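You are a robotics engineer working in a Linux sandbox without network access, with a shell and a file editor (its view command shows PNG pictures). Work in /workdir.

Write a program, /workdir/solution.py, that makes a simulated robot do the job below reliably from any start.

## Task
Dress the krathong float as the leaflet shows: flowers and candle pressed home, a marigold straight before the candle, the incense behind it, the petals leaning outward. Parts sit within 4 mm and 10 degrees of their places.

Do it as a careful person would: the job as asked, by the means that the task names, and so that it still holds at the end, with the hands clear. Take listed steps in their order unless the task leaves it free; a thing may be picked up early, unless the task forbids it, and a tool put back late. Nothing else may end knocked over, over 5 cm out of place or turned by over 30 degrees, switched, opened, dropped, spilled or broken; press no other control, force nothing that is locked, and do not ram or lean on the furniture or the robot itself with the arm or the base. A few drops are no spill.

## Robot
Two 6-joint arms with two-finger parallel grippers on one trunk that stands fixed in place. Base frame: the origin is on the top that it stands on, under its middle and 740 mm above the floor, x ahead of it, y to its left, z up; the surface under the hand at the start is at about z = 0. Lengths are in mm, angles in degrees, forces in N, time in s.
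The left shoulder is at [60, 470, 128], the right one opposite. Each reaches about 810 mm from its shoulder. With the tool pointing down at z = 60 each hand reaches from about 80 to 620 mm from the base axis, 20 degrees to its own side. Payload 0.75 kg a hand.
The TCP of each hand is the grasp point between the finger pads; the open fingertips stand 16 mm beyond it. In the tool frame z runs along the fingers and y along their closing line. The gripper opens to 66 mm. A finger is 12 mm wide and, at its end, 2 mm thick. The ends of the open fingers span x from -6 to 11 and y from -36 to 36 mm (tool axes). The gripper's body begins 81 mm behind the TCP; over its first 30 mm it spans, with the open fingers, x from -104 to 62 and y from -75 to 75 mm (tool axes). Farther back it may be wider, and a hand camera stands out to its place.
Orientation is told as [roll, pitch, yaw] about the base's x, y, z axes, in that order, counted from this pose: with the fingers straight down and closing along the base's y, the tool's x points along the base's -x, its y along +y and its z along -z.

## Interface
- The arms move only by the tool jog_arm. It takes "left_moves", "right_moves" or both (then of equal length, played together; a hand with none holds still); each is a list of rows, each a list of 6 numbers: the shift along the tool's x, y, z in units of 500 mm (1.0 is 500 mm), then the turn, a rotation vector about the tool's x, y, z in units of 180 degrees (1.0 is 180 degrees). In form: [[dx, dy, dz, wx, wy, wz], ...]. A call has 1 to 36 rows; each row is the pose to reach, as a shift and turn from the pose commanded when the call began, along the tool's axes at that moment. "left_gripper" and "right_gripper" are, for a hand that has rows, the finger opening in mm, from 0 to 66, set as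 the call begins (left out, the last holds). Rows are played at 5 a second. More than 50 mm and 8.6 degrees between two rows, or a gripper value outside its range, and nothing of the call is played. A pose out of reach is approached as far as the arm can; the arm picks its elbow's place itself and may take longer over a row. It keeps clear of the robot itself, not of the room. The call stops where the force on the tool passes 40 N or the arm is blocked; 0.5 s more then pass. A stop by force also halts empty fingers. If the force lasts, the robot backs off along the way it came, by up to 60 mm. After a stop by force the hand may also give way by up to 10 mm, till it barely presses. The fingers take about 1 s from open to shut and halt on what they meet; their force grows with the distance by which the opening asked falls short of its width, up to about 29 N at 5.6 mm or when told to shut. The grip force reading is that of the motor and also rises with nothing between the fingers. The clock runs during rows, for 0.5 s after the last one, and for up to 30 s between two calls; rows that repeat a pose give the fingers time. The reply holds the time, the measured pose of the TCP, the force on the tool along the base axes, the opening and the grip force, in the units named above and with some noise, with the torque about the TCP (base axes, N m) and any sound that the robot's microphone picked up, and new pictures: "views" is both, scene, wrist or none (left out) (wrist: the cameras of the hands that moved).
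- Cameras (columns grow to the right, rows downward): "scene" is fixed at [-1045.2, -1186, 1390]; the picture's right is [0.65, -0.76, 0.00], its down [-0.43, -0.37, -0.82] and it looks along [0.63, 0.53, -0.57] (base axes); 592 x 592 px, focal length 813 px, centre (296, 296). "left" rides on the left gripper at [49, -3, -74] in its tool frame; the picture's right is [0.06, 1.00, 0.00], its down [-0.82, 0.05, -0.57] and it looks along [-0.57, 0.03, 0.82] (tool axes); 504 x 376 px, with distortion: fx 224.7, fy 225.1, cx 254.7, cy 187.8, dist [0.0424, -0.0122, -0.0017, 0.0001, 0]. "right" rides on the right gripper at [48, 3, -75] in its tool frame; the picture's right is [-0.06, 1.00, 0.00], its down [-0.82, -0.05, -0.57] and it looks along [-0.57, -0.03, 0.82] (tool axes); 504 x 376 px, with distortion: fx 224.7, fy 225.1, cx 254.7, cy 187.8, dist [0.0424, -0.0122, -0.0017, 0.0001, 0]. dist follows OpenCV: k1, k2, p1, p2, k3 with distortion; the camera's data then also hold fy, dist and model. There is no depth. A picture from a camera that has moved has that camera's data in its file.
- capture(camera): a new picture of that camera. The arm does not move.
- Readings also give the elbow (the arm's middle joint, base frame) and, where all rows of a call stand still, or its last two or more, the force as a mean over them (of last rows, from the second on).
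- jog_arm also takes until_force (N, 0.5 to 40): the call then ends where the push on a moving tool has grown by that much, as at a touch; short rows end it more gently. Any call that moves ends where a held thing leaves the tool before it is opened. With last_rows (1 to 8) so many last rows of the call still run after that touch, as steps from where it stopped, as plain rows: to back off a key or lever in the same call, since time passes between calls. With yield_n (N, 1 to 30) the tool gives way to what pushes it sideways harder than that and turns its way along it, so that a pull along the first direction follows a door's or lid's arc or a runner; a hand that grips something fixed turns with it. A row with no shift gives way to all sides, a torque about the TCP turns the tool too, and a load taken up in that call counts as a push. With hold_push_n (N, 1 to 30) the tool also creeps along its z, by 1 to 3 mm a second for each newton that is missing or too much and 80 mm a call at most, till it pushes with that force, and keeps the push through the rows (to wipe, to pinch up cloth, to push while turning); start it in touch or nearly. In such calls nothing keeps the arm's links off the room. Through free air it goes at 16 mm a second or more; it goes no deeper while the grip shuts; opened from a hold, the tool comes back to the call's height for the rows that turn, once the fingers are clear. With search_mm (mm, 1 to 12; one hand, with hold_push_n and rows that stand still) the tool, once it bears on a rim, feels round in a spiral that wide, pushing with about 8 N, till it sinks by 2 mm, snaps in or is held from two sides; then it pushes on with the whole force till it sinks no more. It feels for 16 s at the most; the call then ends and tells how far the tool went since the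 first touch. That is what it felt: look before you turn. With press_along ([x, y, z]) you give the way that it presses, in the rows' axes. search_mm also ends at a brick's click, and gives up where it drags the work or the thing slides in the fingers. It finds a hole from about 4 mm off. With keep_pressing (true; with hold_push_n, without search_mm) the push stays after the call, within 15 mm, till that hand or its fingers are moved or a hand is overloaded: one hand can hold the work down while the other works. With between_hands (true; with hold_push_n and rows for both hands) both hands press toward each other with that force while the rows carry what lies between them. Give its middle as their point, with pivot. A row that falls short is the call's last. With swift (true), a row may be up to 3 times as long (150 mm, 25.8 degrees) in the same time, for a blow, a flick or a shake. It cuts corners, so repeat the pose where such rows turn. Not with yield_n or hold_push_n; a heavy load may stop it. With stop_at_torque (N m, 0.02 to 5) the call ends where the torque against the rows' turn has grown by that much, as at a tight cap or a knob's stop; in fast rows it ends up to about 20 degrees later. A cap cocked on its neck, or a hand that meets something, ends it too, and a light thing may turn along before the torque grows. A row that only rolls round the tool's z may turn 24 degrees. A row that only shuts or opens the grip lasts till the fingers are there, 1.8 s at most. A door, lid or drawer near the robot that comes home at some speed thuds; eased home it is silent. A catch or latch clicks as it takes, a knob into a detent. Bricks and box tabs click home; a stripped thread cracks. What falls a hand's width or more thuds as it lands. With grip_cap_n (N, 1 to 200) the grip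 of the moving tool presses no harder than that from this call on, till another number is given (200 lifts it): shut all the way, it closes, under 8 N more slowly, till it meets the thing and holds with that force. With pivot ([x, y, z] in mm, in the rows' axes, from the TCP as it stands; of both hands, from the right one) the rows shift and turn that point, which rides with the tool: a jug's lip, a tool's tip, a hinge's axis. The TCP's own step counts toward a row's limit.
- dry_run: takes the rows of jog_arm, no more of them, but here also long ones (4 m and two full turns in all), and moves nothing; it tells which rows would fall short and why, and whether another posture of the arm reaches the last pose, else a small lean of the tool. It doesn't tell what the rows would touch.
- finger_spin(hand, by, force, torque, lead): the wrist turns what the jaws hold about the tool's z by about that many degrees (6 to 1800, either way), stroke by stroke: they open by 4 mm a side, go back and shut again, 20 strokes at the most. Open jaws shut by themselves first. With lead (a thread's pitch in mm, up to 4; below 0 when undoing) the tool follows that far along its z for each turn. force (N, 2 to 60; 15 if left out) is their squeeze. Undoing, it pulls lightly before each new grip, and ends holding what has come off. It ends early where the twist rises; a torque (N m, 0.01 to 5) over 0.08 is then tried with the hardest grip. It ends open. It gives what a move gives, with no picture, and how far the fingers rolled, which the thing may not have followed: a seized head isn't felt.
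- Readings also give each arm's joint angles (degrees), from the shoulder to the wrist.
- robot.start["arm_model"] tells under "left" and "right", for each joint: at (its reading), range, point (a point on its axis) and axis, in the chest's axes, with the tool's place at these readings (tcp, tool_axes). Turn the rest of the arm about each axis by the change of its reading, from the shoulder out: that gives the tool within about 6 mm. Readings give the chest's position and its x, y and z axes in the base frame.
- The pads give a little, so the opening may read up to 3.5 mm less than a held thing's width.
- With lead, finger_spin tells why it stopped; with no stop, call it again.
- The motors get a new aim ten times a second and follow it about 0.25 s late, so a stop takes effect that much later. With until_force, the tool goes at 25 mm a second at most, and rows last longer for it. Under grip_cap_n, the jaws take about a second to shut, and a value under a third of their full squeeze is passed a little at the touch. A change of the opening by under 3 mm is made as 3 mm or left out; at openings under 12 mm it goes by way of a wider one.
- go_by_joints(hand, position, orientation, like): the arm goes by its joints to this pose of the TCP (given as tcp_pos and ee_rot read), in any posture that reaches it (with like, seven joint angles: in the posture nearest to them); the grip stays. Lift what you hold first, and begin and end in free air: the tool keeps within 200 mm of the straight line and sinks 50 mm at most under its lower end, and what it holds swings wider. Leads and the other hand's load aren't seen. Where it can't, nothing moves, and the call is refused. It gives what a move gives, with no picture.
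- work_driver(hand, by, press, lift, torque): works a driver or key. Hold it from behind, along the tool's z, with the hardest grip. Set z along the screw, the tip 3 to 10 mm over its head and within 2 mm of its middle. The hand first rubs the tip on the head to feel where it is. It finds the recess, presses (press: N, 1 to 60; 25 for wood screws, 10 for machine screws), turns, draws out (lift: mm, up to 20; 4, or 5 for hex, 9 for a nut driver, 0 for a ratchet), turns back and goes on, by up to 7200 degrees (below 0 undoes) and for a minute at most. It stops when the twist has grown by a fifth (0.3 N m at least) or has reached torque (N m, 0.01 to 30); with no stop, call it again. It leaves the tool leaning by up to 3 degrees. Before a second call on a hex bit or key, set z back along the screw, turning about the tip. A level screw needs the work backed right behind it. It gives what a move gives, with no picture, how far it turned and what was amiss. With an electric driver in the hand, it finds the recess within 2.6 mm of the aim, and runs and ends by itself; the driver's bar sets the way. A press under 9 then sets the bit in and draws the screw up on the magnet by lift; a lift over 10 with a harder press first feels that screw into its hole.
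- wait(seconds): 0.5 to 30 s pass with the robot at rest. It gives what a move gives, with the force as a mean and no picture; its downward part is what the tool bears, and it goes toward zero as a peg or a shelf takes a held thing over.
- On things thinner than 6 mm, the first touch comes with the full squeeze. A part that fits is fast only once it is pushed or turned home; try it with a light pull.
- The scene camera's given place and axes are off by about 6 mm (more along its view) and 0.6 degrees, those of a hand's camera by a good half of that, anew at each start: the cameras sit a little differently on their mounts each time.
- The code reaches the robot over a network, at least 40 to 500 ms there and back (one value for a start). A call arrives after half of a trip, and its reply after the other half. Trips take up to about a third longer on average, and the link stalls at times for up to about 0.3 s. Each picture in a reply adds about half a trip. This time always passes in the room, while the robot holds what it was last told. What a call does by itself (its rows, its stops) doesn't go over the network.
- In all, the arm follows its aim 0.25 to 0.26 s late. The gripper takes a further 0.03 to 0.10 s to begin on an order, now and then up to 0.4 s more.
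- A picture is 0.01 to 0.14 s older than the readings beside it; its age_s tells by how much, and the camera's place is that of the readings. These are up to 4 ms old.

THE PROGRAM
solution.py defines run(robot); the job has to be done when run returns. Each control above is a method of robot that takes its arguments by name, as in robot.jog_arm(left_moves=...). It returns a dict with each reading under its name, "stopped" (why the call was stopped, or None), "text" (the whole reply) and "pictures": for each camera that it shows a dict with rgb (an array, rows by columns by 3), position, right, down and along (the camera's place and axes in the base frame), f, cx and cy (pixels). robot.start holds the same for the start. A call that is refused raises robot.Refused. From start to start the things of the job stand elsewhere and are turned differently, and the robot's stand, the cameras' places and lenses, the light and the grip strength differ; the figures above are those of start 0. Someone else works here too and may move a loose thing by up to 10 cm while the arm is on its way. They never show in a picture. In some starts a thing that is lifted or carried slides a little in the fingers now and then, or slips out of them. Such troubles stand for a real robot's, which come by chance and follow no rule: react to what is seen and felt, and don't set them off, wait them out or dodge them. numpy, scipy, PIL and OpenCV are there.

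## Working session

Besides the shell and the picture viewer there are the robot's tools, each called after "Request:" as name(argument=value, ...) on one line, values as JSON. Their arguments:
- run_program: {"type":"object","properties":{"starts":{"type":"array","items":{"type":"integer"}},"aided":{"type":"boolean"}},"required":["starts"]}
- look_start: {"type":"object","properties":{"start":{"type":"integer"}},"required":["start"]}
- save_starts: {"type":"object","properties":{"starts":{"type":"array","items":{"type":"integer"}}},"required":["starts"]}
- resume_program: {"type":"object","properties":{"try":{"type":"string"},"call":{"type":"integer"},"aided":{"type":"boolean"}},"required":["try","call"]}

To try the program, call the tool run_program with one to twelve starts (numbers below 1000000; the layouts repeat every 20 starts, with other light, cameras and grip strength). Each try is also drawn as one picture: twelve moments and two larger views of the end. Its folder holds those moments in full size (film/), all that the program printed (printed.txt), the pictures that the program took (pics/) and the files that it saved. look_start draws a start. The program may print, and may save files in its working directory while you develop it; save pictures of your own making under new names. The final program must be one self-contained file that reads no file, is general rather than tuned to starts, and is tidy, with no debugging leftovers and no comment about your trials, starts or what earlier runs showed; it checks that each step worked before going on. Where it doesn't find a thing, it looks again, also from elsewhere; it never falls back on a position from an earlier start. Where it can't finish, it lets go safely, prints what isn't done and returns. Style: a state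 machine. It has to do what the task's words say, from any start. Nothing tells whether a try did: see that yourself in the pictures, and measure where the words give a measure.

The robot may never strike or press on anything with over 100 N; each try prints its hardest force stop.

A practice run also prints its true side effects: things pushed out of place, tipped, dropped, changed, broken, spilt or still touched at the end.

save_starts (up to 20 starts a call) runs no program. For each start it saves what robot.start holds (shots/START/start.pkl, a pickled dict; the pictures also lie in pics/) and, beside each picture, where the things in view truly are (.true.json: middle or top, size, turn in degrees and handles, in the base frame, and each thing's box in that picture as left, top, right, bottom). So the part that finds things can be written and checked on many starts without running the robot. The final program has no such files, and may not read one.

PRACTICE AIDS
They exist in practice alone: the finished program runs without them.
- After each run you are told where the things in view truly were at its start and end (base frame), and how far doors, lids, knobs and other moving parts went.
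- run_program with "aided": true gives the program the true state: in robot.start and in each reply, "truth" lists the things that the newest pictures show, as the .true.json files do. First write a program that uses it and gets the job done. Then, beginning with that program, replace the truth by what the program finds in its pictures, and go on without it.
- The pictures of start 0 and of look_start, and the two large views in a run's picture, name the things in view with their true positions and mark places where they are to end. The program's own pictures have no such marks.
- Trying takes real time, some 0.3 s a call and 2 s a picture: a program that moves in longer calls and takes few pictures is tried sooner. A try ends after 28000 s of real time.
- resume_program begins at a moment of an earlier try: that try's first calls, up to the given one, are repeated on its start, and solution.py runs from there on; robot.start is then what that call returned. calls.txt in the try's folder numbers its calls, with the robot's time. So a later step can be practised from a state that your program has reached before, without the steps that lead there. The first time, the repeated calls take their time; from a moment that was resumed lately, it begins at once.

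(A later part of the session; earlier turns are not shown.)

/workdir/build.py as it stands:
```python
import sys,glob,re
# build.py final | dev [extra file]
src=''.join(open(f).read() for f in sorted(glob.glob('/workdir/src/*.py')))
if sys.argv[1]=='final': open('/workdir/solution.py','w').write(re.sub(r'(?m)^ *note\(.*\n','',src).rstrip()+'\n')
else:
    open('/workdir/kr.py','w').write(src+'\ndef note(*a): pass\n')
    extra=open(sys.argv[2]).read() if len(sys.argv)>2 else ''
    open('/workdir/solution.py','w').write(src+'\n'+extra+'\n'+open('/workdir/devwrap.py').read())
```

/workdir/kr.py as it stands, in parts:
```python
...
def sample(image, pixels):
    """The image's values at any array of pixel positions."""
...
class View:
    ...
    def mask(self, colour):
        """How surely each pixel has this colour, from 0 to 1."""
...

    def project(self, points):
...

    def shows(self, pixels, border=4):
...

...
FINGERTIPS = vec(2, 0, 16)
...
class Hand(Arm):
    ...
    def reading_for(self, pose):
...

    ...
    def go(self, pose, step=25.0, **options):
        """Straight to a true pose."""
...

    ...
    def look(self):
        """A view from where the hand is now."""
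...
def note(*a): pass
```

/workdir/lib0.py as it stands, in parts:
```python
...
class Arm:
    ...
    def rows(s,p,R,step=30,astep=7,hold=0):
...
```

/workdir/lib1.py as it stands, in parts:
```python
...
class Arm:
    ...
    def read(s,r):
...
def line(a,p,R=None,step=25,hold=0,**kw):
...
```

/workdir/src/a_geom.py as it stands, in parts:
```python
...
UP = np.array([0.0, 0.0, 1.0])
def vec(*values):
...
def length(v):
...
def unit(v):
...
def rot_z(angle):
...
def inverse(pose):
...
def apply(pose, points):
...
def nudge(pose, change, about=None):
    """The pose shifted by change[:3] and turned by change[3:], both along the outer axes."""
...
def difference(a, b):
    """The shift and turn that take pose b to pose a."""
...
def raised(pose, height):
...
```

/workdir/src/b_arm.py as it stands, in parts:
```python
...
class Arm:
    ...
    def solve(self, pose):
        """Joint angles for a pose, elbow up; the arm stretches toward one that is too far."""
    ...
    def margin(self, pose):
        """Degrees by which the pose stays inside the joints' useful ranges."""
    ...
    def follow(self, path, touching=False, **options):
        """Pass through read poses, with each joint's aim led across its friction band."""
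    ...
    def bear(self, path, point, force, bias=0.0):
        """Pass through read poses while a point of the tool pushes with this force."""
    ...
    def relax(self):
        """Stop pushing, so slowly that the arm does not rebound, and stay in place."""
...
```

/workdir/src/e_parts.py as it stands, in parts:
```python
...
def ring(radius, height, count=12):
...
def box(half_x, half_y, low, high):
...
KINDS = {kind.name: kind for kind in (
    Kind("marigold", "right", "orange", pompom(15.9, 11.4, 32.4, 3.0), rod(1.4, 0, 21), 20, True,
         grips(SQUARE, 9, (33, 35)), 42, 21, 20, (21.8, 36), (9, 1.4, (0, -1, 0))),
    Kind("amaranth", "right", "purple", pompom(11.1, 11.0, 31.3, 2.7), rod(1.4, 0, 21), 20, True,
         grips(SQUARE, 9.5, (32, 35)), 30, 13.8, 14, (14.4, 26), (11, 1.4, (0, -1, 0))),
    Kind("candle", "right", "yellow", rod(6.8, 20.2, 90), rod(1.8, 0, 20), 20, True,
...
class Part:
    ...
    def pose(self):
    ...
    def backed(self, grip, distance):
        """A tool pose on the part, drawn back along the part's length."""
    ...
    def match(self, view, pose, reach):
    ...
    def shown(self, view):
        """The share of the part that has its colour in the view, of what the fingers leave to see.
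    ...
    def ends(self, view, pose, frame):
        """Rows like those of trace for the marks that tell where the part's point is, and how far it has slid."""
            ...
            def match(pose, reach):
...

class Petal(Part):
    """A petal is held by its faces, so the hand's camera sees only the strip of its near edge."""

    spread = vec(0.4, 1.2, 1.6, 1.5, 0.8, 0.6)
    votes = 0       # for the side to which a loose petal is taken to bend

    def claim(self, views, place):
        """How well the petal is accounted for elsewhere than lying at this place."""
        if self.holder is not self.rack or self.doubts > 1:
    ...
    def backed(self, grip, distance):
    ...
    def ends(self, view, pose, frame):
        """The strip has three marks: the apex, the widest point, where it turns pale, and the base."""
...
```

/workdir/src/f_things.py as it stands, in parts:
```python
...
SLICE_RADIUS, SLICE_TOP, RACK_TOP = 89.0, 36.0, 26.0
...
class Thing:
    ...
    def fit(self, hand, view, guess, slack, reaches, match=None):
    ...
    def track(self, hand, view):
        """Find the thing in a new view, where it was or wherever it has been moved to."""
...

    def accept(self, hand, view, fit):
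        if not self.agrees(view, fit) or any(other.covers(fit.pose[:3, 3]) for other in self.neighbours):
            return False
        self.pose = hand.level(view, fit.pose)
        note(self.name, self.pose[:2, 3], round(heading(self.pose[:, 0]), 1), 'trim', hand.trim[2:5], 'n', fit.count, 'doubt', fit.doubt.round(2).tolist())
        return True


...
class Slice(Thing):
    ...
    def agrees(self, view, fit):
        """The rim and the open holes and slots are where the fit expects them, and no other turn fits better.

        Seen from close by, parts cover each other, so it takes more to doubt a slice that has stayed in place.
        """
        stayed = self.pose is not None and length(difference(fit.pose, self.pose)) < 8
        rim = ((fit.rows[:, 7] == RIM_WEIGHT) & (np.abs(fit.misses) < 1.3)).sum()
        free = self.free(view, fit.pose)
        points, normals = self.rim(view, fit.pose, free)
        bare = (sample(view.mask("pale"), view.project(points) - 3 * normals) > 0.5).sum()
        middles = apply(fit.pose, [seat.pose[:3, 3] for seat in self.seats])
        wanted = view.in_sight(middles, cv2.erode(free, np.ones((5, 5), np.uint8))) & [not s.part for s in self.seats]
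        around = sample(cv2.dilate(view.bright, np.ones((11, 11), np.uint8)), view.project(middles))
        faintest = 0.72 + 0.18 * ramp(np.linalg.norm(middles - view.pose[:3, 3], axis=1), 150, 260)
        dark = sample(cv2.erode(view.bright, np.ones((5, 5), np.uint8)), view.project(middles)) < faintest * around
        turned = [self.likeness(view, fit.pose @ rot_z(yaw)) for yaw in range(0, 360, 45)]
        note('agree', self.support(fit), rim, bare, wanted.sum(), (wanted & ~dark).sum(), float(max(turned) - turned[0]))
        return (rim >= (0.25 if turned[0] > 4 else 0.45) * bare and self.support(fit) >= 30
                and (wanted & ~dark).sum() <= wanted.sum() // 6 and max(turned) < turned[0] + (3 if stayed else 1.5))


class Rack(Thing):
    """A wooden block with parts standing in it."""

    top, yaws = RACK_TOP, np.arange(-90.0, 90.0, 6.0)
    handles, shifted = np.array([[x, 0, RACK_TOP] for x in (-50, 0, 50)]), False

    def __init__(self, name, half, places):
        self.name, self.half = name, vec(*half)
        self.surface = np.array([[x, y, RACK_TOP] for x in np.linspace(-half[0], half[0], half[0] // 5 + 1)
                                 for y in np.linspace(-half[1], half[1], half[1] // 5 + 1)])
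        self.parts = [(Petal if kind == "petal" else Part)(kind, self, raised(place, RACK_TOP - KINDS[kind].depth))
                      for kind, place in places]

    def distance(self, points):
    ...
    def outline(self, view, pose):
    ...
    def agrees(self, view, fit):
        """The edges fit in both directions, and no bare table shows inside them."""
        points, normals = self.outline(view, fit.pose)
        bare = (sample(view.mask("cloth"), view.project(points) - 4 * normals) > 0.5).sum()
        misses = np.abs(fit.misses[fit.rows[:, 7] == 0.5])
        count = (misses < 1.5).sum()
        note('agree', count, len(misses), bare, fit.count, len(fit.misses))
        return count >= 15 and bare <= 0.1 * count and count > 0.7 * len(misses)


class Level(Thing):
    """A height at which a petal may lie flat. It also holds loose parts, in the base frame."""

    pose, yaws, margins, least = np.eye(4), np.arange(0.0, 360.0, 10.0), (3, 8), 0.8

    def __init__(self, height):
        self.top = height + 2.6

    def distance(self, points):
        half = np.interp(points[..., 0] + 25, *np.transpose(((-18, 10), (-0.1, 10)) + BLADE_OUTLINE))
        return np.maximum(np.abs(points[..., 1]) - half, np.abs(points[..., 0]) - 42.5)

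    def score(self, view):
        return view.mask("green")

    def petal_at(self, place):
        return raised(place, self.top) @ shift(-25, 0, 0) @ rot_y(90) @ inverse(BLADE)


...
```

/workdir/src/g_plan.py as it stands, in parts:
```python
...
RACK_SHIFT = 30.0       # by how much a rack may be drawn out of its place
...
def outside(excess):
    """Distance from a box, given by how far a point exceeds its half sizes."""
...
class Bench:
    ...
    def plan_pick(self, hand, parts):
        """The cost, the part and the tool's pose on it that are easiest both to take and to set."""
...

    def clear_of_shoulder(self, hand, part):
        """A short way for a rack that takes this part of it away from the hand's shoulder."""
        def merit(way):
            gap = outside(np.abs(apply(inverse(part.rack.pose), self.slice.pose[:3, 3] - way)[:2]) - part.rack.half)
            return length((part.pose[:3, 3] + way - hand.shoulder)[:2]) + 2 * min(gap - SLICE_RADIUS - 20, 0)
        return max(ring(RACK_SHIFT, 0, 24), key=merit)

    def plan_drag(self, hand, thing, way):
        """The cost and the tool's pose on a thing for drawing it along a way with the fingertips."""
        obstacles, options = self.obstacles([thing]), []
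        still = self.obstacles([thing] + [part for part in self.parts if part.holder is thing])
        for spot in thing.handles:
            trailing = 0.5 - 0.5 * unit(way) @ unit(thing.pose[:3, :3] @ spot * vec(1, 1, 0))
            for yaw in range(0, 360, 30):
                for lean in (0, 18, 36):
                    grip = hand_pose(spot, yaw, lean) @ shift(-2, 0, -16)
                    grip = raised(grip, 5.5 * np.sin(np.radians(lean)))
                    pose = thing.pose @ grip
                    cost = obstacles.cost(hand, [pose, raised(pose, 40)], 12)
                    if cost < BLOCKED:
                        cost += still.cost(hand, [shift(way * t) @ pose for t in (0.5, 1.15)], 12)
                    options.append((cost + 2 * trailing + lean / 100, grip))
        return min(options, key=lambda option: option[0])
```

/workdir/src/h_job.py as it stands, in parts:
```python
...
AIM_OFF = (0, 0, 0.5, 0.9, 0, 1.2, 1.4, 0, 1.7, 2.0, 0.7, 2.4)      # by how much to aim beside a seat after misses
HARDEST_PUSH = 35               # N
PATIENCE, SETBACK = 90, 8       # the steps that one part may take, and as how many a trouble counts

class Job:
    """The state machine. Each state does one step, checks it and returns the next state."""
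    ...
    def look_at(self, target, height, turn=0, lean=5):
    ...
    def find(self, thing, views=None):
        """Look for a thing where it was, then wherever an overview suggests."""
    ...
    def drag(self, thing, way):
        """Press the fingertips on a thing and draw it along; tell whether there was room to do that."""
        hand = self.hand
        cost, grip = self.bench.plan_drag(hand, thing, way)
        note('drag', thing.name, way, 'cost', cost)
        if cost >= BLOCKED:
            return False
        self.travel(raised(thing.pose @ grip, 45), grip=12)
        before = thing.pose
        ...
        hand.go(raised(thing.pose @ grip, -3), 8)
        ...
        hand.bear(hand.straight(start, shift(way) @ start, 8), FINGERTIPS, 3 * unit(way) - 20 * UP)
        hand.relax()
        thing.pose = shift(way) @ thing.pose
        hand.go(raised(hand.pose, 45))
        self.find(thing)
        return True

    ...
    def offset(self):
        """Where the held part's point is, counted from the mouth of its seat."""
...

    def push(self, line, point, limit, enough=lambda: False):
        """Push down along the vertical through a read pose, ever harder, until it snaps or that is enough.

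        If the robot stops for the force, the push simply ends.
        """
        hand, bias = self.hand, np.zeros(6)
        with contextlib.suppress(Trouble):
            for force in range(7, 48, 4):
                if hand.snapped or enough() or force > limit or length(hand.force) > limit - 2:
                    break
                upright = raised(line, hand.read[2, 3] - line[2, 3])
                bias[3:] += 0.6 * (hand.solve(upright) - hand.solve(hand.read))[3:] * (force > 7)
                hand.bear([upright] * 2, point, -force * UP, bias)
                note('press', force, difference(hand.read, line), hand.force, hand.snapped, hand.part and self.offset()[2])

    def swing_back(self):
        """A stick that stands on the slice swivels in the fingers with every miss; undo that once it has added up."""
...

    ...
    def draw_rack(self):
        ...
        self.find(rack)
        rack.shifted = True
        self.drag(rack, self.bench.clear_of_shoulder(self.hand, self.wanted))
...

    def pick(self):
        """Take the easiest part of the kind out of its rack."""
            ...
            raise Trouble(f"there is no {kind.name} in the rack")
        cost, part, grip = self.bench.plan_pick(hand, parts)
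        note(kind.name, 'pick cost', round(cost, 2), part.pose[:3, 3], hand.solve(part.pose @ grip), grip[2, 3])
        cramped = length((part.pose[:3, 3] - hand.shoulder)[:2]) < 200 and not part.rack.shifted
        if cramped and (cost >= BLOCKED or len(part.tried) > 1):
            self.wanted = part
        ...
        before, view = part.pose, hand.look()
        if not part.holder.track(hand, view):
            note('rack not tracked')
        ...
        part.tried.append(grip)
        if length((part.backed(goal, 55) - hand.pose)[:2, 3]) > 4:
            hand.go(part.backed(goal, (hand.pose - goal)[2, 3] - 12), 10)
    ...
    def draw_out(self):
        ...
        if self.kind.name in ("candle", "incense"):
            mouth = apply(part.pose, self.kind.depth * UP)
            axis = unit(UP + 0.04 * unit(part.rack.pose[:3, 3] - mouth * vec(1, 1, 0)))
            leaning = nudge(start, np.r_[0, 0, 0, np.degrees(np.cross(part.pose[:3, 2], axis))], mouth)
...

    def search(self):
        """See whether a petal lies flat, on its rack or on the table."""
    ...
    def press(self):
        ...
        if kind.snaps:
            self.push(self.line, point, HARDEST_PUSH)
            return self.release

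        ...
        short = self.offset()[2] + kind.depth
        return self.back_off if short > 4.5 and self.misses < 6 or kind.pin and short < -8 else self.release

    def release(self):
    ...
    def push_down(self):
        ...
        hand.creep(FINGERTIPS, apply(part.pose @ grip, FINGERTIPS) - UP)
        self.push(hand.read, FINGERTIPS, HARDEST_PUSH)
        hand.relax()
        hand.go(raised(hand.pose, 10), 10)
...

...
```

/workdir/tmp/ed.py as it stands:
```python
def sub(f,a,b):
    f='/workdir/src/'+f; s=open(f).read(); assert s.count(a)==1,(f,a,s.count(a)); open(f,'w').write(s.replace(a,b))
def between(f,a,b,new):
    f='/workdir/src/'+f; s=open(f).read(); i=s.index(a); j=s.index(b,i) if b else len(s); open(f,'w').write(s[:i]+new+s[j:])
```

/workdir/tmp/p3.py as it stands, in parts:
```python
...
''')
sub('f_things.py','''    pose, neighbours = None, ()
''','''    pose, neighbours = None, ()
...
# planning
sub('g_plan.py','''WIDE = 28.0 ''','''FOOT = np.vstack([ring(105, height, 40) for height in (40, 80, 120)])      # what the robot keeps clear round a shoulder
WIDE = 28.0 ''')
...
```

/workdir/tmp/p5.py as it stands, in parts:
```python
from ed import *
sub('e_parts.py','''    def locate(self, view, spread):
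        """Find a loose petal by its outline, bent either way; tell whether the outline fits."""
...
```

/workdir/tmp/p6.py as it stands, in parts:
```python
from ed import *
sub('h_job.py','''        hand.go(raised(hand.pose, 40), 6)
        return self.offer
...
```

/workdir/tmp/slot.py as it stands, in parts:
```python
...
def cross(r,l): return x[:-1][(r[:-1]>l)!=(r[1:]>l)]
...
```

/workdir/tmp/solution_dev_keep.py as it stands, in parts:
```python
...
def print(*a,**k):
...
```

```bash
cd /workdir/tmp && python - <<'E'
from ed import *
# pushes
between('h_job.py','    def push(self, line','    def swing_back','''    def push(self, line, point, limit, enough=lambda: False):
        """Push down along the vertical through a read pose, ever harder, until it snaps or that is enough.

        If the robot stops for the force, the push simply ends.
        """
        hand, bias = self.hand, np.zeros(6)
        with contextlib.suppress(Trouble):
            for force in range(7, limit + 1, 4):
                if hand.snapped or enough():
                    break
                upright = raised(line, hand.read[2, 3] - line[2, 3])
                bias[3:] += 0.6 * (hand.solve(upright) - hand.solve(hand.read))[3:] * (force > 7)
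                hand.bear([upright] * 2, point, -force * UP, bias)
                note('press', force, difference(hand.read, line), hand.force, hand.snapped, hand.part and self.offset()[2])

''')
sub('h_job.py','HARDEST_PUSH = 35               # N\n','FIRM_PUSH, HARDEST_PUSH = 35, 43        # N\n')
sub('h_job.py','''            self.push(self.line, point, HARDEST_PUSH)
''','''            self.push(self.line, point, FIRM_PUSH, lambda: length(hand.force) > FIRM_PUSH - 3)
''')
sub('h_job.py','''        self.push(hand.read, FINGERTIPS, HARDEST_PUSH)
''','''        self.push(hand.read, FINGERTIPS, HARDEST_PUSH if self.misses else FIRM_PUSH)
''')
sub('h_job.py','''        hand.relax()
        hand.go(raised(hand.pose, 26 - min(height, 0)), 6, touching=True)
''','''        hand.relax()
        if hand.snapped:
            return self.release
        hand.go(raised(hand.pose, 26 - min(height, 0)), 6, touching=True)
''')
# rack confirmation
between('f_things.py','''        """The edges fit in both directions''','class Level','''        """The edges fit, and no bare table shows inside them. A small piece of a rack can only bear out its place."""
        points, normals = self.outline(view, fit.pose)
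        bare = (sample(view.mask("cloth"), view.project(points) - 4 * normals) > 0.5).sum()
        misses = np.abs(fit.misses[fit.rows[:, 7] == 0.5])
        count = (misses < 1.5).sum()
        corners = view.shows(view.project(apply(fit.pose, box(*self.half, RACK_TOP, RACK_TOP)[::2]))).sum()
        note('agree', count, len(misses), bare, fit.count, len(fit.misses), corners)
        return ((count >= 8 if self.stayed(fit) else count >= 15 and corners >= 2)
                and bare <= 0.1 * count and count > 0.7 * len(misses))


''')
sub('f_things.py','''    def accept(self, hand, view, fit):
''','''    def stayed(self, fit):
        return self.pose is not None and length(difference(fit.pose, self.pose)) < 8

    def accept(self, hand, view, fit):
''')
sub('f_things.py','''        stayed = self.pose is not None and length(difference(fit.pose, self.pose)) < 8
''','')
sub('f_things.py','''                and (wanted & ~dark).sum() <= wanted.sum() // 6 and max(turned) < turned[0] + (3 if stayed else 1.5))''',
'''                and (wanted & ~dark).sum() <= wanted.sum() // 6
                and max(turned) < turned[0] + (3 if self.stayed(fit) else 1.5))''')
# rack drags
sub('f_things.py','''    handles, shifted = np.array([[x, 0, RACK_TOP] for x in (-50, 0, 50)]), False
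''','''    handles = np.array([[x, 0, RACK_TOP] for x in (-50, 0, 50)])
    origin, drags = None, 0     # where it stood before it was first drawn aside, and how often that has been tried
''')
between('g_plan.py','    def clear_of_shoulder','    def plan_drag','''    def clear_of_shoulder(self, hand, part):
        """The way that takes a rack, hardly out of its place, and this part of it away from the hand's shoulder."""
        rack = part.rack

        def merit(way):
            gap = outside(np.abs(apply(inverse(rack.pose), self.slice.pose[:3, 3] - way)[:2]) - rack.half)
            return length((part.pose[:3, 3] + way - hand.shoulder)[:2]) + 2 * min(gap - SLICE_RADIUS - 20, 0)
        return max(ring(RACK_SHIFT, 0, 24) + (rack.origin - rack.pose)[:3, 3], key=merit)

''')
between('h_job.py','''        rack.shifted = True''','    def pick(self)','''        if rack.origin is None or length((rack.pose - rack.origin)[:3, 3]) > 1.5 * RACK_SHIFT:
            rack.origin = rack.pose
        rack.drags += 1
        way = self.bench.clear_of_shoulder(self.hand, self.wanted)
        if length(way) > 8:
            self.drag(rack, way)
        return self.pick

    def seek_stick(self):
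        """An incense stick that is not where it belongs may have been jolted half out of its hole."""
        stick, sights = self.wanted, []
        mouth = apply(stick.rack.pose @ stick.place, self.kind.depth * UP)
        for turn, lean in ((-65, 15), (0, 25), (65, 15)):
            view = self.look_at(mouth + 40 * UP, 215, turn, lean)
            if stick.rack.track(self.hand, view):
                sights.append((view, stick.rack.pose))
        stick.doubts = 0 if len(sights) > 1 and stick.seek(sights) else 2
        return self.pick

''')
sub('h_job.py','''        cramped = length((part.pose[:3, 3] - hand.shoulder)[:2]) < 200 and not part.rack.shifted
''','''        cramped = length((part.pose[:3, 3] - hand.shoulder)[:2]) < 200 and part.rack.drags < 4
''')
sub('h_job.py','''        cost, part, grip = self.bench.plan_pick(hand, parts)
''','''        self.wanted = max(parts, key=lambda part: part.doubts)
        if kind.name == "incense" and self.wanted.doubts:
            return self.seek_stick
        cost, part, grip = self.bench.plan_pick(hand, parts)
''')
between('h_job.py','''        if not part.holder.track(hand, view):''','''        if length((part.backed(goal, 55)''','''        tracked = part.holder.track(hand, view)
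        note('moved', tracked, difference(part.pose, before), 'shown', part.shown(view))
        if tracked and length(difference(part.pose, before)) > 12:
            return self.pick
        part.tried.append(grip)
        if not tracked:
            self.find(part.holder)
            return self.pick
        if part.shown(view) < (0.6 if kind.name == "incense" and len(part.tried) < 4 else 0.1):
            note('MISSING')
            part.doubts += 1
            return self.pick
        goal = part.pose @ grip
''')
sub('h_job.py','''            mouth = apply(part.pose, self.kind.depth * UP)
''','''            mouth = part.pose[:3, 3] + part.pose[:3, 2] * (RACK_TOP - part.pose[2, 3])
''')
sub('e_parts.py','''class Petal(Part):''','''class Stick(Part):
    """An incense stick is red up to where it thickens."""

    def seek(self, sights):
        """Find how it leans in its hole and how far it is drawn out, from views and the rack's poses in them."""
        def share(colour, points):
            return np.mean([view.share(colour, apply(pose @ self.place, points)) for view, pose in sights], axis=0)
        mouth, slopes = self.kind.depth * UP, np.arange(-0.7, 0.7, 0.015)
        ways = np.array([unit(vec(x, y, 1)) for x in slopes for y in slopes])
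        shafts = mouth + ways[:, None] * np.arange(44.0, 118.0, 5.0)[:, None]
        contrasts = (share("wood", shafts) - np.mean([share("wood", shafts + side) for side in ring(8, 0, 4)], axis=0))
        merits = contrasts.mean(axis=1)
        way = unit(ways[merits > merits.max() - 0.03].mean(axis=0))
        heights = np.arange(12.0, 50.0, 0.5)
        red = np.max([share("red", mouth + side + way * heights[:, None]) for side in ring(0.8, 0, 4)], axis=0)
        rise = heights[np.cumsum(red - red.max() / 2).argmax()] + self.kind.depth - self.kind.stem[:, 2].max()
        note('seek', way, float(merits.max()), float(rise), float(red.max()))
        if merits.max() < 0.15:
            return False
        turn = np.degrees(np.arccos(way[2])) * unit(np.cross(UP, way))
        self.local = self.place @ nudge(np.eye(4), np.r_[way * np.clip(rise, 0, 20), turn], mouth)
        return True


class Petal(Part):''')
sub('f_things.py','''        self.parts = [(Petal if kind == "petal" else Part)(kind, self, raised(place, RACK_TOP - KINDS[kind].depth))
                      for kind, place in places]''','''        self.parts = [{"petal": Petal, "incense": Stick}.get(kind, Part)(
            kind, self, raised(place, RACK_TOP - KINDS[kind].depth)) for kind, place in places]''')
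E
grep -n "shifted" *.py ../src/*.py | grep -v final_v | head
cat > x_lean.py <<'E'
# stage a leaning stick, then do the sticks only
_STAGED=[]
def _stage(self):
    hand=self.hand; part=hand.part; rng=np.random.default_rng(int(self.robot.start['right_tcp_pos'][0]*10))
    mouth=apply(part.rack.pose@part.place,22*UP)
    hand.go(raised(hand.pose,13.5),4)
    a=rng.uniform(0,360); best=None
    for da in range(0,360,30):
        goal=nudge(hand.pose,np.r_[0,0,0,apply(rot_z(a+da),vec(19,0,0))],mouth)
        if hand.margin(goal)>8: break
    hand.follow([hand.reading_for(nudge(hand.pose,np.r_[0,0,0,apply(rot_z(a+da),vec(19*t,0,0))],mouth)) for t in (.2,.4,.6,.8,1)])
    hand.grip(28); hand.go(part.backed(hand.pose,70),10)
    hand.part,part.holder,part.local=None,part.rack,part.place; part.tried=[]
    hand.look(); note('TRUTH',[(t['centre'],t['tilt']) for t in _LOG[-1]['truth'] if 'incense' in t['name']])
    self.find(part.rack)
    return self.pick
_olddraw=Job.draw_out
def draw_out(self):
    if self.hand.part not in _STAGED:
        _STAGED.append(self.hand.part); return _stage(self)
    return _olddraw(self)
Job.draw_out=draw_out
_k=KINDS.pop('incense'); _rest=dict(KINDS); KINDS.clear(); KINDS['incense']=_k; KINDS.update(_rest)
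_oldchoose=Job.choose
def choose(self):
    if all(s.part for s in self.slice.seats if s.kind=='incense'): return None
    return _oldchoose(self)
Job.choose=choose
_oldseek=Stick.seek
def _seek(self,s):
    r=_oldseek(self,s); note('SEEK',r,apply(self.pose,70*UP),[(t['centre'],t['tilt']) for t in _LOG[-1]['truth'] if 'incense' in t['name']]); return r
Stick.seek=_seek
E
cd .. && python build.py dev tmp/x_lean.py && python -c "import solution" ; rm -f notes.txt
```

```text
kr_old.py:83:    """The pose shifted by change[:3] and turned by change[3:], both along the outer axes."""
kr_old.py:1093:    handles, shifted = np.array([[x, 0, RACK_TOP] for x in (-50, 0, 50)]), False
kr_old.py:1658:        rack.shifted = True
kr_old.py:1673:        cramped = length((part.pose[:3, 3] - hand.shoulder)[:2]) < 200 and not part.rack.shifted
solution_dev_keep.py:80:    """The pose shifted by change[:3] and turned by change[3:], both along the outer axes."""
solution_dev_keep.py:1146:    handles, shifted = np.array([[x, 0, RACK_TOP] for x in (-50, 0, 50)]), False
solution_dev_keep.py:1743:        rack.shifted = True
solution_dev_keep.py:1758:        cramped = length((part.pose[:3, 3] - hand.shoulder)[:2]) < 200 and not part.rack.shifted
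../src/a_geom.py:82:    """The pose shifted by change[:3] and turned by change[3:], both along the outer axes."""
```

Request:
run_program(starts=[717,713,129], aided=true)

```text
start 717: the program ran to its end; ended at 482 s after 319 calls; force stops 0; side effects: none; picture: runs/070_start717/film.png
truly, at the start (base frame, mm): banana trunk slice middle [299.0, 20.0, 18.0], turned -117.0 degrees; folded leaf petal middle [312.0, 302.0, 50.0], turned -68.0 degrees; folded leaf petal middle [346.0, 219.0, 50.0], turned -68.0 degrees; folded leaf petal middle [366.0, 324.0, 50.0], turned -68.0 degrees; folded leaf petal middle [400.0, 240.0, 50.0], turned -68.0 degrees; folded leaf petal middle [420.0, 345.0, 50.0], turned -68.0 degrees; folded leaf petal middle [453.0, 262.0, 50.0], turned -68.0 degrees; folded leaf petal middle [474.0, 367.0, 50.0], turned -68.0 degrees; folded leaf petal middle [507.0, 284.0, 50.0], turned -68.0 degrees; incense stick middle [363.0, -314.0, 74.0], turned -115.0 degrees; incense stick middle [408.0, -336.0, 74.0], turned -115.0 degrees; marigold flower middle [203.0, -153.0, 28.0], turned -90.0 degrees; globe amaranth flower middle [203.0, -208.0, 27.0], turned -90.0 degrees; marigold flower middle [258.0, -153.0, 28.0], turned -90.0 degrees; globe amaranth flower middle [258.0, -208.0, 27.0], turned -90.0 degrees; marigold flower middle [313.0, -153.0, 28.0], turned -90.0 degrees
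truly, at the end (base frame, mm): banana trunk slice middle [251.0, 8.0, 18.0], turned -118.0 degrees; folded leaf petal middle [312.0, 302.0, 50.0], turned -68.0 degrees; folded leaf petal middle [346.0, 219.0, 50.0], turned -68.0 degrees; folded leaf petal middle [366.0, 324.0, 50.0], turned -68.0 degrees; folded leaf petal middle [400.0, 240.0, 50.0], turned -68.0 degrees; folded leaf petal middle [420.0, 345.0, 50.0], turned -68.0 degrees; folded leaf petal middle [453.0, 262.0, 50.0], turned -68.0 degrees; folded leaf petal middle [474.0, 367.0, 50.0], turned -68.0 degrees; folded leaf petal middle [507.0, 284.0, 50.0], turned -68.0 degrees; incense stick middle [270.0, 1.0, 84.0], turned -139.0 degrees; incense stick middle [269.0, 22.0, 84.0], turned 53.0 degrees; incense stick middle [290.0, 38.0, 38.0], turned 146.0 degrees; marigold flower middle [203.0, -153.0, 28.0], turned -90.0 degrees; globe amaranth flower middle [203.0, -208.0, 27.0], turned -90.0 degrees; marigold flower middle [258.0, -153.0, 28.0], turned -90.0 degrees; globe amaranth flower middle [258.0, -208.0, 27.0], turned -90.0 degrees
[319] Not done: 1 x candle not set in the slice.
[319] Not done: 8 x petal not set in the slice.

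start 713: the program ran to its end; ended at 387 s after 230 calls; force stops 0; side effects: none; picture: runs/070_start713/film.png
truly, at the start (base frame, mm): banana trunk slice middle [321.0, 42.0, 18.0], turned -29.0 degrees; folded leaf petal middle [239.0, 386.0, 50.0], turned -118.0 degrees; folded leaf petal middle [196.0, 307.0, 50.0], turned -118.0 degrees; folded leaf petal middle [290.0, 359.0, 50.0], turned -118.0 degrees; folded leaf petal middle [248.0, 279.0, 50.0], turned -118.0 degrees; folded leaf petal middle [341.0, 332.0, 50.0], turned -118.0 degrees; folded leaf petal middle [299.0, 252.0, 50.0], turned -118.0 degrees; folded leaf petal middle [392.0, 304.0, 50.0], turned -118.0 degrees; folded leaf petal middle [350.0, 225.0, 50.0], turned -118.0 degrees; incense stick middle [385.0, -346.0, 74.0], turned -83.0 degrees; incense stick middle [435.0, -340.0, 74.0], turned -83.0 degrees; marigold flower middle [257.0, -175.0, 28.0], turned -92.0 degrees; globe amaranth flower middle [255.0, -230.0, 27.0], turned -92.0 degrees; marigold flower middle [312.0, -177.0, 28.0], turned -92.0 degrees; globe amaranth flower middle [310.0, -232.0, 27.0], turned -92.0 degrees; marigold flower middle [367.0, -179.0, 28.0], turned -92.0 degrees
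truly, at the end (base frame, mm): banana trunk slice middle [296.0, -7.0, 18.0], turned -28.0 degrees; folded leaf petal middle [239.0, 386.0, 50.0], turned -118.0 degrees; folded leaf petal middle [196.0, 307.0, 50.0], turned -118.0 degrees; folded leaf petal middle [290.0, 359.0, 50.0], turned -118.0 degrees; folded leaf petal middle [248.0, 279.0, 50.0], turned -118.0 degrees; folded leaf petal middle [341.0, 332.0, 50.0], turned -118.0 degrees; folded leaf petal middle [299.0, 252.0, 50.0], turned -118.0 degrees; folded leaf petal middle [392.0, 304.0, 50.0], turned -118.0 degrees; folded leaf petal middle [350.0, 225.0, 50.0], turned -118.0 degrees; incense stick middle [283.0, 11.0, 84.0], turned -46.0 degrees; incense stick middle [307.0, 13.0, 84.0], turned 90.0 degrees; incense stick middle [317.0, -1.0, 84.0], turned 24.0 degrees; marigold flower middle [257.0, -175.0, 28.0], turned -92.0 degrees; globe amaranth flower middle [255.0, -230.0, 27.0], turned -92.0 degrees; marigold flower middle [312.0, -177.0, 28.0], turned -92.0 degrees; globe amaranth flower middle [310.0, -232.0, 27.0], turned -92.0 degrees
[230] Not done: 1 x candle not set in the slice.
[230] Not done: 8 x petal not set in the slice.

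start 129: the program ran to its end; ended at 453 s after 286 calls; force stops 1, the hardest at 67 N; side effects: flower block tipped; candle block tipped; krathong flower on the floor; krathong flower on the floor; krathong flower on the floor; krathong candle on the floor; picture: runs/070_start129/film.png
truly, at the start (base frame, mm): banana trunk slice middle [207.0, 30.0, 18.0], turned 23.0 degrees; folded leaf petal middle [203.0, 334.0, 50.0], turned -101.0 degrees; folded leaf petal middle [186.0, 245.0, 50.0], turned -101.0 degrees; folded leaf petal middle [260.0, 323.0, 50.0], turned -101.0 degrees; folded leaf petal middle [243.0, 234.0, 50.0], turned -101.0 degrees; folded leaf petal middle [317.0, 312.0, 50.0], turned -101.0 degrees; folded leaf petal middle [300.0, 224.0, 50.0], turned -101.0 degrees; folded leaf petal middle [374.0, 302.0, 50.0], turned -101.0 degrees; folded leaf petal middle [357.0, 213.0, 50.0], turned -101.0 degrees; incense stick middle [201.0, -312.0, 74.0], turned -91.0 degrees; incense stick middle [251.0, -313.0, 74.0], turned -91.0 degrees; incense stick middle [301.0, -313.0, 74.0], turned -91.0 degrees; marigold flower middle [179.0, -183.0, 28.0], turned -74.0 degrees; globe amaranth flower middle [194.0, -236.0, 27.0], turned -74.0 degrees; marigold flower middle [232.0, -168.0, 28.0], turned -74.0 degrees; globe amaranth flower middle [247.0, -221.0, 27.0], turned -74.0 degrees
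truly, at the end (base frame, mm): banana trunk slice middle [184.0, 105.0, 18.0], turned 13.0 degrees; folded leaf petal middle [203.0, 334.0, 50.0], turned -101.0 degrees; folded leaf petal middle [185.0, 246.0, 50.0], turned -101.0 degrees; folded leaf petal middle [260.0, 323.0, 50.0], turned -101.0 degrees; folded leaf petal middle [243.0, 234.0, 50.0], turned -101.0 degrees; folded leaf petal middle [317.0, 312.0, 50.0], turned -101.0 degrees; folded leaf petal middle [300.0, 224.0, 50.0], turned -101.0 degrees; folded leaf petal middle [374.0, 302.0, 50.0], turned -101.0 degrees; folded leaf petal middle [357.0, 213.0, 50.0], turned -101.0 degrees; incense stick middle [225.0, 1223.0, -737.0], turned -97.0 degrees; incense stick middle [-1962.0, 1025.0, -737.0], turned -138.0 degrees; marigold flower middle [-90.0, 261.0, 22.0], turned -18.0 degrees; globe amaranth flower middle [81.0, 344.0, 11.0], turned -58.0 degrees; marigold flower middle [298.0, 148.0, 22.0], turned 75.0 degrees; globe amaranth flower middle [-45.0, 333.0, 11.0], turned -122.0 degrees; wooden petal block middle [287.0, 272.0, 13.0], turned -101.0 degrees
opped in row 5 (right hand): the force on the tool passed its limit at 67 N (the readings are from after the stop); the commanded pose is now the measured one.
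```

```bash
cd /workdir && for r in 129 717 713; do echo == $r; grep -E "TRUTH|SEEK|seek \[|TROUBLE|MISSING|rise|after|LOST|BLOCKED|width|GIVEUP" runs/070_start$r/notes.txt | cut -c1-210; done
```

```text
== 129
[48] width 3.8 [ 0.1  0.3 -0.9 -0.6  0.9  0.2]
[52] TROUBLE the right arm stopped: stopped in row 5 (right hand): the force on the tool passed its limit at 67 N (the readings are from after the stop); the commanded pose is now the measured one False
[69] BLOCKED
[83] BLOCKED
[98] BLOCKED
[113] BLOCKED
[128] BLOCKED
[142] BLOCKED
[160] BLOCKED
[176] BLOCKED
[190] BLOCKED
[205] BLOCKED
[221] BLOCKED
[236] BLOCKED
[255] BLOCKED
[269] BLOCKED
[281] GIVEUP incense
[284] LOST [ 163.3 -480.1    4.2]
[286] Gave up: the right arm stopped: stopped in row 5 (right hand): the force on the tool passed its limit at 67 N (the readings are from after the stop); the commanded pose is now the measured one.
== 717
[58] width 3.4 [-0.8  0.7 -1.9 -0.7  1.1  0.3]
[63] TRUTH [([342.0, -310.0, 85.0], 7), ([396.0, -331.0, 74.0], 2), ([442.0, -352.0, 74.0], 2)]
[67] MISSING
[73] seek [-0.1 -0.   1. ] 0.47 5.5 0.45
[73] SEEK True [ 351.7 -308.6   79.1] [([342.0, -310.0, 85.0], 7), ([396.0, -331.0, 74.0], 2), ([442.0, -352.0, 74.0], 2)]
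[80] width 3.4 [-0.2  0.1 -0.1 -0.6  1.2  0.2]
[85] TRUTH [([315.0, -339.0, 74.0], 3), ([366.0, -352.0, 74.0], 2), ([412.0, -366.0, 74.0], 2)]
[93] width 3.8 [-0.2 -0.1 -1.3 -0.7  1.7  0. ]
[95] rise [ 1.1  1.8  0.8  0.2 -0.9  1.8] [0.2 0.3 0.3 0.3 0.2 0.3] 215
[107] BLOCKED
[125] after True 0.82
[131] width 0.8 [ 0.2  0.1 -1.9 -1.5  1.   0.9]
[131] TROUBLE the incense is not in the fingers False
[142] seek [ 0. -0.  1.] 0.65 -5.0 0.45
[142] SEEK True [ 328.7 -336.5   74. ] [([321.0, -337.0, 74.0], 2), ([269.0, 19.0, 84.0], 3), ([417.0, -364.0, 74.0], 2)]
[148] width 3.8 [-0.2  1.2 -1.  -0.4  1.8  0. ]
[150] rise [-2.4  1.5 -1.7  0.5 -0.6  0.8] [1.3 0.6 0.7 0.7 0.9 0.5] 151
[162] BLOCKED
[182] after True 0.83
[189] width 3.8 [ 0.1  0.1 -1.1 -0.6  1.3 -0.2]
[194] TRUTH [([267.0, 0.0, 84.0], 4), ([269.0, 19.0, 84.0], 3), ([399.0, -358.0, 88.0], 16)]
[198] MISSING
[204] seek [-0.3 -0.   1. ] 0.72 9.0 0.49
[204] SEEK True [ 408.2 -355.5   80.8] [([267.0, 0.0, 84.0], 4), ([269.0, 19.0, 84.0], 3), ([399.0, -358.0, 88.0], 16)]
[210] width 3.8 [ 0.3  0.6  0.4 -0.9  0.5  0.7]
[212] rise [-0.1 -0.5 -0.1 -0.1 -0.2 -0.2] [2.9 0.8 1.7 3.8 1.4 0.2] 66
[224] BLOCKED
[236] BLOCKED
[251] BLOCKED
[267] BLOCKED
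[283] BLOCKED
[297] BLOCKED
[319] after True 0.54
== 713
[57] width 3.8 [ 0.1 -0.6 -2.1 -1.1  1.2  0.1]
[62] TRUTH [([404.0, -335.0, 88.0], 12), ([442.0, -332.0, 74.0], 2), ([492.0, -330.0, 74.0], 2)]
[66] MISSING
[72] seek [ 0.2 -0.   1. ] 0.53 12.0 0.83
[72] SEEK True [ 398.5 -337.5   84.6] [([404.0, -335.0, 88.0], 12), ([442.0, -332.0, 74.0], 2), ([492.0, -330.0, 74.0], 2)]
[77] width 3.8 [-0.3  0.9 -0.9 -0.4  2.3 -0.3]
[79] rise [-0.7  0.6  2.1 -6.7 -0.3 -0.3] [2.9 0.4 1.5 0.6 1.3 0.3] 94
[97] after True 0.99
[103] width 3.5 [-0.1 -0.7 -1.5 -0.9  1.3  0.1]
[108] TRUTH [([282.0, 11.0, 84.0], 3), ([451.0, -327.0, 74.0], 3), ([503.0, -327.0, 74.0], 2)]
[116] width 3.5 [-0.3  0.4 -3.1 -0.8  1.3  0.5]
[118] rise [-0.7 -2.  -0.5  0.8 -0.5 -0.2] [0.5 0.3 0.4 0.6 0.7 0.6] 160
[135] after True 0.8
[141] width 3.8 [-0.9 -0.5 -1.7 -0.5  1.6 -0.3]
[146] TRUTH [([282.0, 11.0, 84.0], 3), ([307.0, 12.0, 84.0], 4), ([509.0, -320.0, 87.0], 9)]
[150] MISSING
[156] seek [-0.   0.2  1. ] 0.78 9.0 0.82
[156] SEEK True [ 505.7 -320.9   82.2] [([282.0, 11.0, 84.0], 3), ([307.0, 12.0, 84.0], 4), ([510.0, -320.0, 87.0], 9)]
[166] width 3.8 [ 0.2  0.4  0.2 -1.6  1.1  0.2]
[168] rise [-1.  -1.8  2.   0.3 -0.2 -0.8] [2.4 1.8 3.3 2.4 2.3 1.3] 55
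[179] BLOCKED
[190] BLOCKED
[201] BLOCKED
[213] BLOCKED
[230] after True 0.86
```

View /workdir/runs/070_start129/film.png

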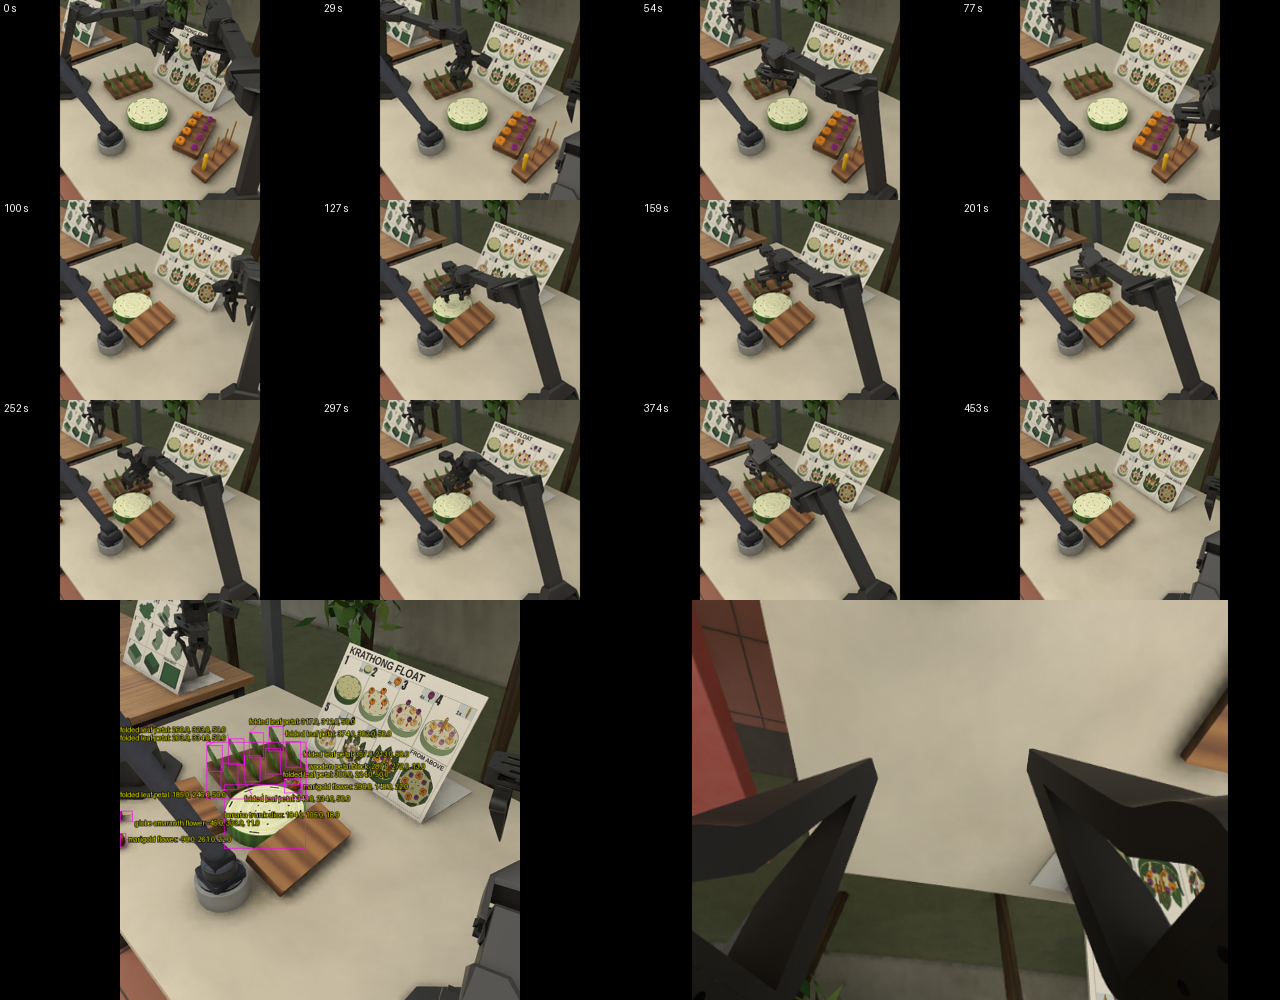

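```bash
cd /workdir && awk -F'[][]' '$2>=204' runs/070_start717/notes.txt | grep -vE "agree|slice \[|creep|rack \[" | cut -c1-130 | awk 'NR<28 || NR>118' | head -90
```

```text
[204] seek [-0.3 -0.   1. ] 0.72 9.0 0.49
[204] SEEK True [ 408.2 -355.5   80.8] [([267.0, 0.0, 84.0], 4), ([269.0, 19.0, 84.0], 3), ([399.0, -358.0, 88.0], 16)]
[204] == pick
[204] incense pick cost 0.01 [ 427.  -360.2   13.5] [  12.9    9.8  103.3   10.7   74.8 -145.2] 91.12
[206] moved True [-1.1 -0.3  0.   0.   0.   0. ] shown 1.0
[210] width 3.8 [ 0.3  0.6  0.4 -0.9  0.5  0.7]
[210] == draw_out
[212] rise [-0.1 -0.5 -0.1 -0.1 -0.2 -0.2] [2.9 0.8 1.7 3.8 1.4 0.2] 66
[213] == carry
[213] place cost 0.01 seat 9 [ 71.6  13.7  96.2 -17.7  46.3  37.5]
[215] off [-1.4 -1.5 45.1] turn [-0.6 -0.1 -0.2]
[215] == align
[217] in hand [ 1.3 -0.3  0.1  0.2 -3.1  0. ] slide 0.0 66 68 [0. 0.]
[217] off [ 7.6  1.9 15.5] turn [ 2.1 -2.1 -0.4]
[220] in hand [ 1.3 -0.3  0.1  0.2 -3.1 -0. ] slide 0.0 61 67 [-0.  0.]
[220] off [ 0.4 -0.2  5.4] turn [ 1.2 -0.2 -1.1]
[220] == enter
[221] probe [-0.5  0.  -3.8] [-1.1 -1.6  1.3]
[221] entered [-0.5  0.  -3.8] [-1.1 -1.6  1.3]
[221] == sink
[222] sunk -7.59 [-0.3  1.1  6.4] 3.8
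[223] sunk -7.72 [-1.5 -1.3  6.8] 3.8
[224] sunk -8.61 [ 2.3  3.5 14. ] 3.8
[224] == back_off
[224] BLOCKED
[227] off [13.2 10.9 26.1] turn [ 3.3 -1.9 -0.3]
[227] == align
[297] BLOCKED
[301] == carry
[301] place cost 0.33 seat 9 [ 66.1   9.9 103.8   1.8  31.8  -2.7]
[303] in hand [ 0.5  0.1  0.   0.  -0.6 -0. ] slide 0.0 60 73 [-0.1  0. ]
[303] off [ 0.9 -0.4 30. ] turn [ 0.3 -0.1  0. ]
[303] == align
[305] in hand [ 0.4  0.1  0.1 -0.  -0.7  0. ] slide 0.0 69 76 [0. 0.]
[305] off [ 0.5  0.7 15.6] turn [ 0.3 -0.  -0.4]
[308] in hand [ 0.5  0.1  0.  -0.1 -0.7  0. ] slide 0.0 65 68 [0. 0.]
[308] off [1.3 1.6 6.3] turn [-0.4  0.1 -0.4]
[308] == enter
[309] probe [-0.2  3.  -2.5] [-1.5 -3.4  0.7]
[310] probe [-1.   1.6 -5.6] [-2.3 -3.6  0.3]
[310] entered [-1.   1.6 -5.6] [-2.3 -3.6  0.3]
[310] == sink
[311] sunk -8.29 [ 0.  -2.6  1.1] 3.8
[312] sunk -11.29 [-0.2 -1.2  4.2] 3.8
[313] sunk -12.65 [0.6 0.3 8.5] 3.8
[313] == press
[314] press 7 [ 1.5  2.4 -6.4  0.2 -0.  -0.5] [0.8 2.  8. ] False -11.97
[315] press 11 [ 1.   1.4 -6.2 -0.1  0.  -0.3] [ 2.6  6.1 10.7] False -11.79
[315] == release
[317] == inspect
[319] after True 0.54
[319] == choose
[319] Not done: 4 x marigold not set in the slice.
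[319] Not done: 4 x amaranth not set in the slice.
[319] Not done: 1 x candle not set in the slice.
[319] Not done: 8 x petal not set in the slice.
```

```bash
cd /workdir && python - <<'E'
import glob,re,numpy as np,collections
S=collections.defaultdict(list); SH=collections.defaultdict(list)
for f in glob.glob('runs/05[12]*/notes.txt')+glob.glob('runs/06[2-7]*/notes.txt'):
    kind=None; last=None
    for l in open(f):
        m=re.match(r'\[\d+\] (\w+) pick cost',l)
        if m: kind=m[1]
        m=re.search(r'after (True|False) ([\d.]+)',l)
        if m: S[kind].append(float(m[2]))
        m=re.search(r'(?:sunk|lean) (-?[\d.]+)',l) or re.search(r'press \d+ .* (-?[\d.]+)$',l.strip())
        if m: last=float(m[1])
        if '== release' in l: SH[kind].append(last)
for k,v in S.items(): print(k,len(v),np.percentile(v,[0,1,5,25,50]).round(2),np.percentile(SH[k],[0,1,50,99,100]).round(1))
E
cd tmp && python - <<'E'
from ed import *
sub('e_parts.py',"+ self.kind.depth - self.kind.stem[:, 2].max()","+ self.kind.depth - self.red_end")
sub('e_parts.py','''    """An incense stick is red up to where it thickens."""
''','''    """An incense stick."""

    red_end = 40.0      # how far up from its point it is red
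''')
sub('h_job.py','''        return self.back_off if short > 4.5 and self.misses < 6 or kind.pin and short < -8 else self.release
''','''        if short > (4.5 if self.misses < 6 else 8) or kind.pin and short < -8:
            return self.back_off
        return self.release
''')
s=open('x_lean.py').read().replace('13.5','16').replace('vec(19,','vec(13,').replace('vec(19*t','vec(13*t'); open('x_lean.py','w').write(s)
E
cd .. && python build.py dev tmp/x_lean.py
```

```text
marigold 212 [0.98 0.98 0.99 0.99 1.  ] [-26.  -21.9 -20.5 -19.4 -18.2]
amaranth 212 [1. 1. 1. 1. 1.] [-21.8 -21.1 -20.2 -19.1 -18.6]
candle 53 [0.97 0.98 0.99 0.99 1.  ] [-25.4 -22.9 -19.6 -18.3 -18.1]
incense 166 [0.62 0.74 0.83 0.92 0.95] [-24.5 -24.3 -22.6 -17.5 -17.1]
petal 416 [0.66 0.68 0.74 0.85 0.92] [-21.3 -20.2 -18.  -15.7 -14. ]
```

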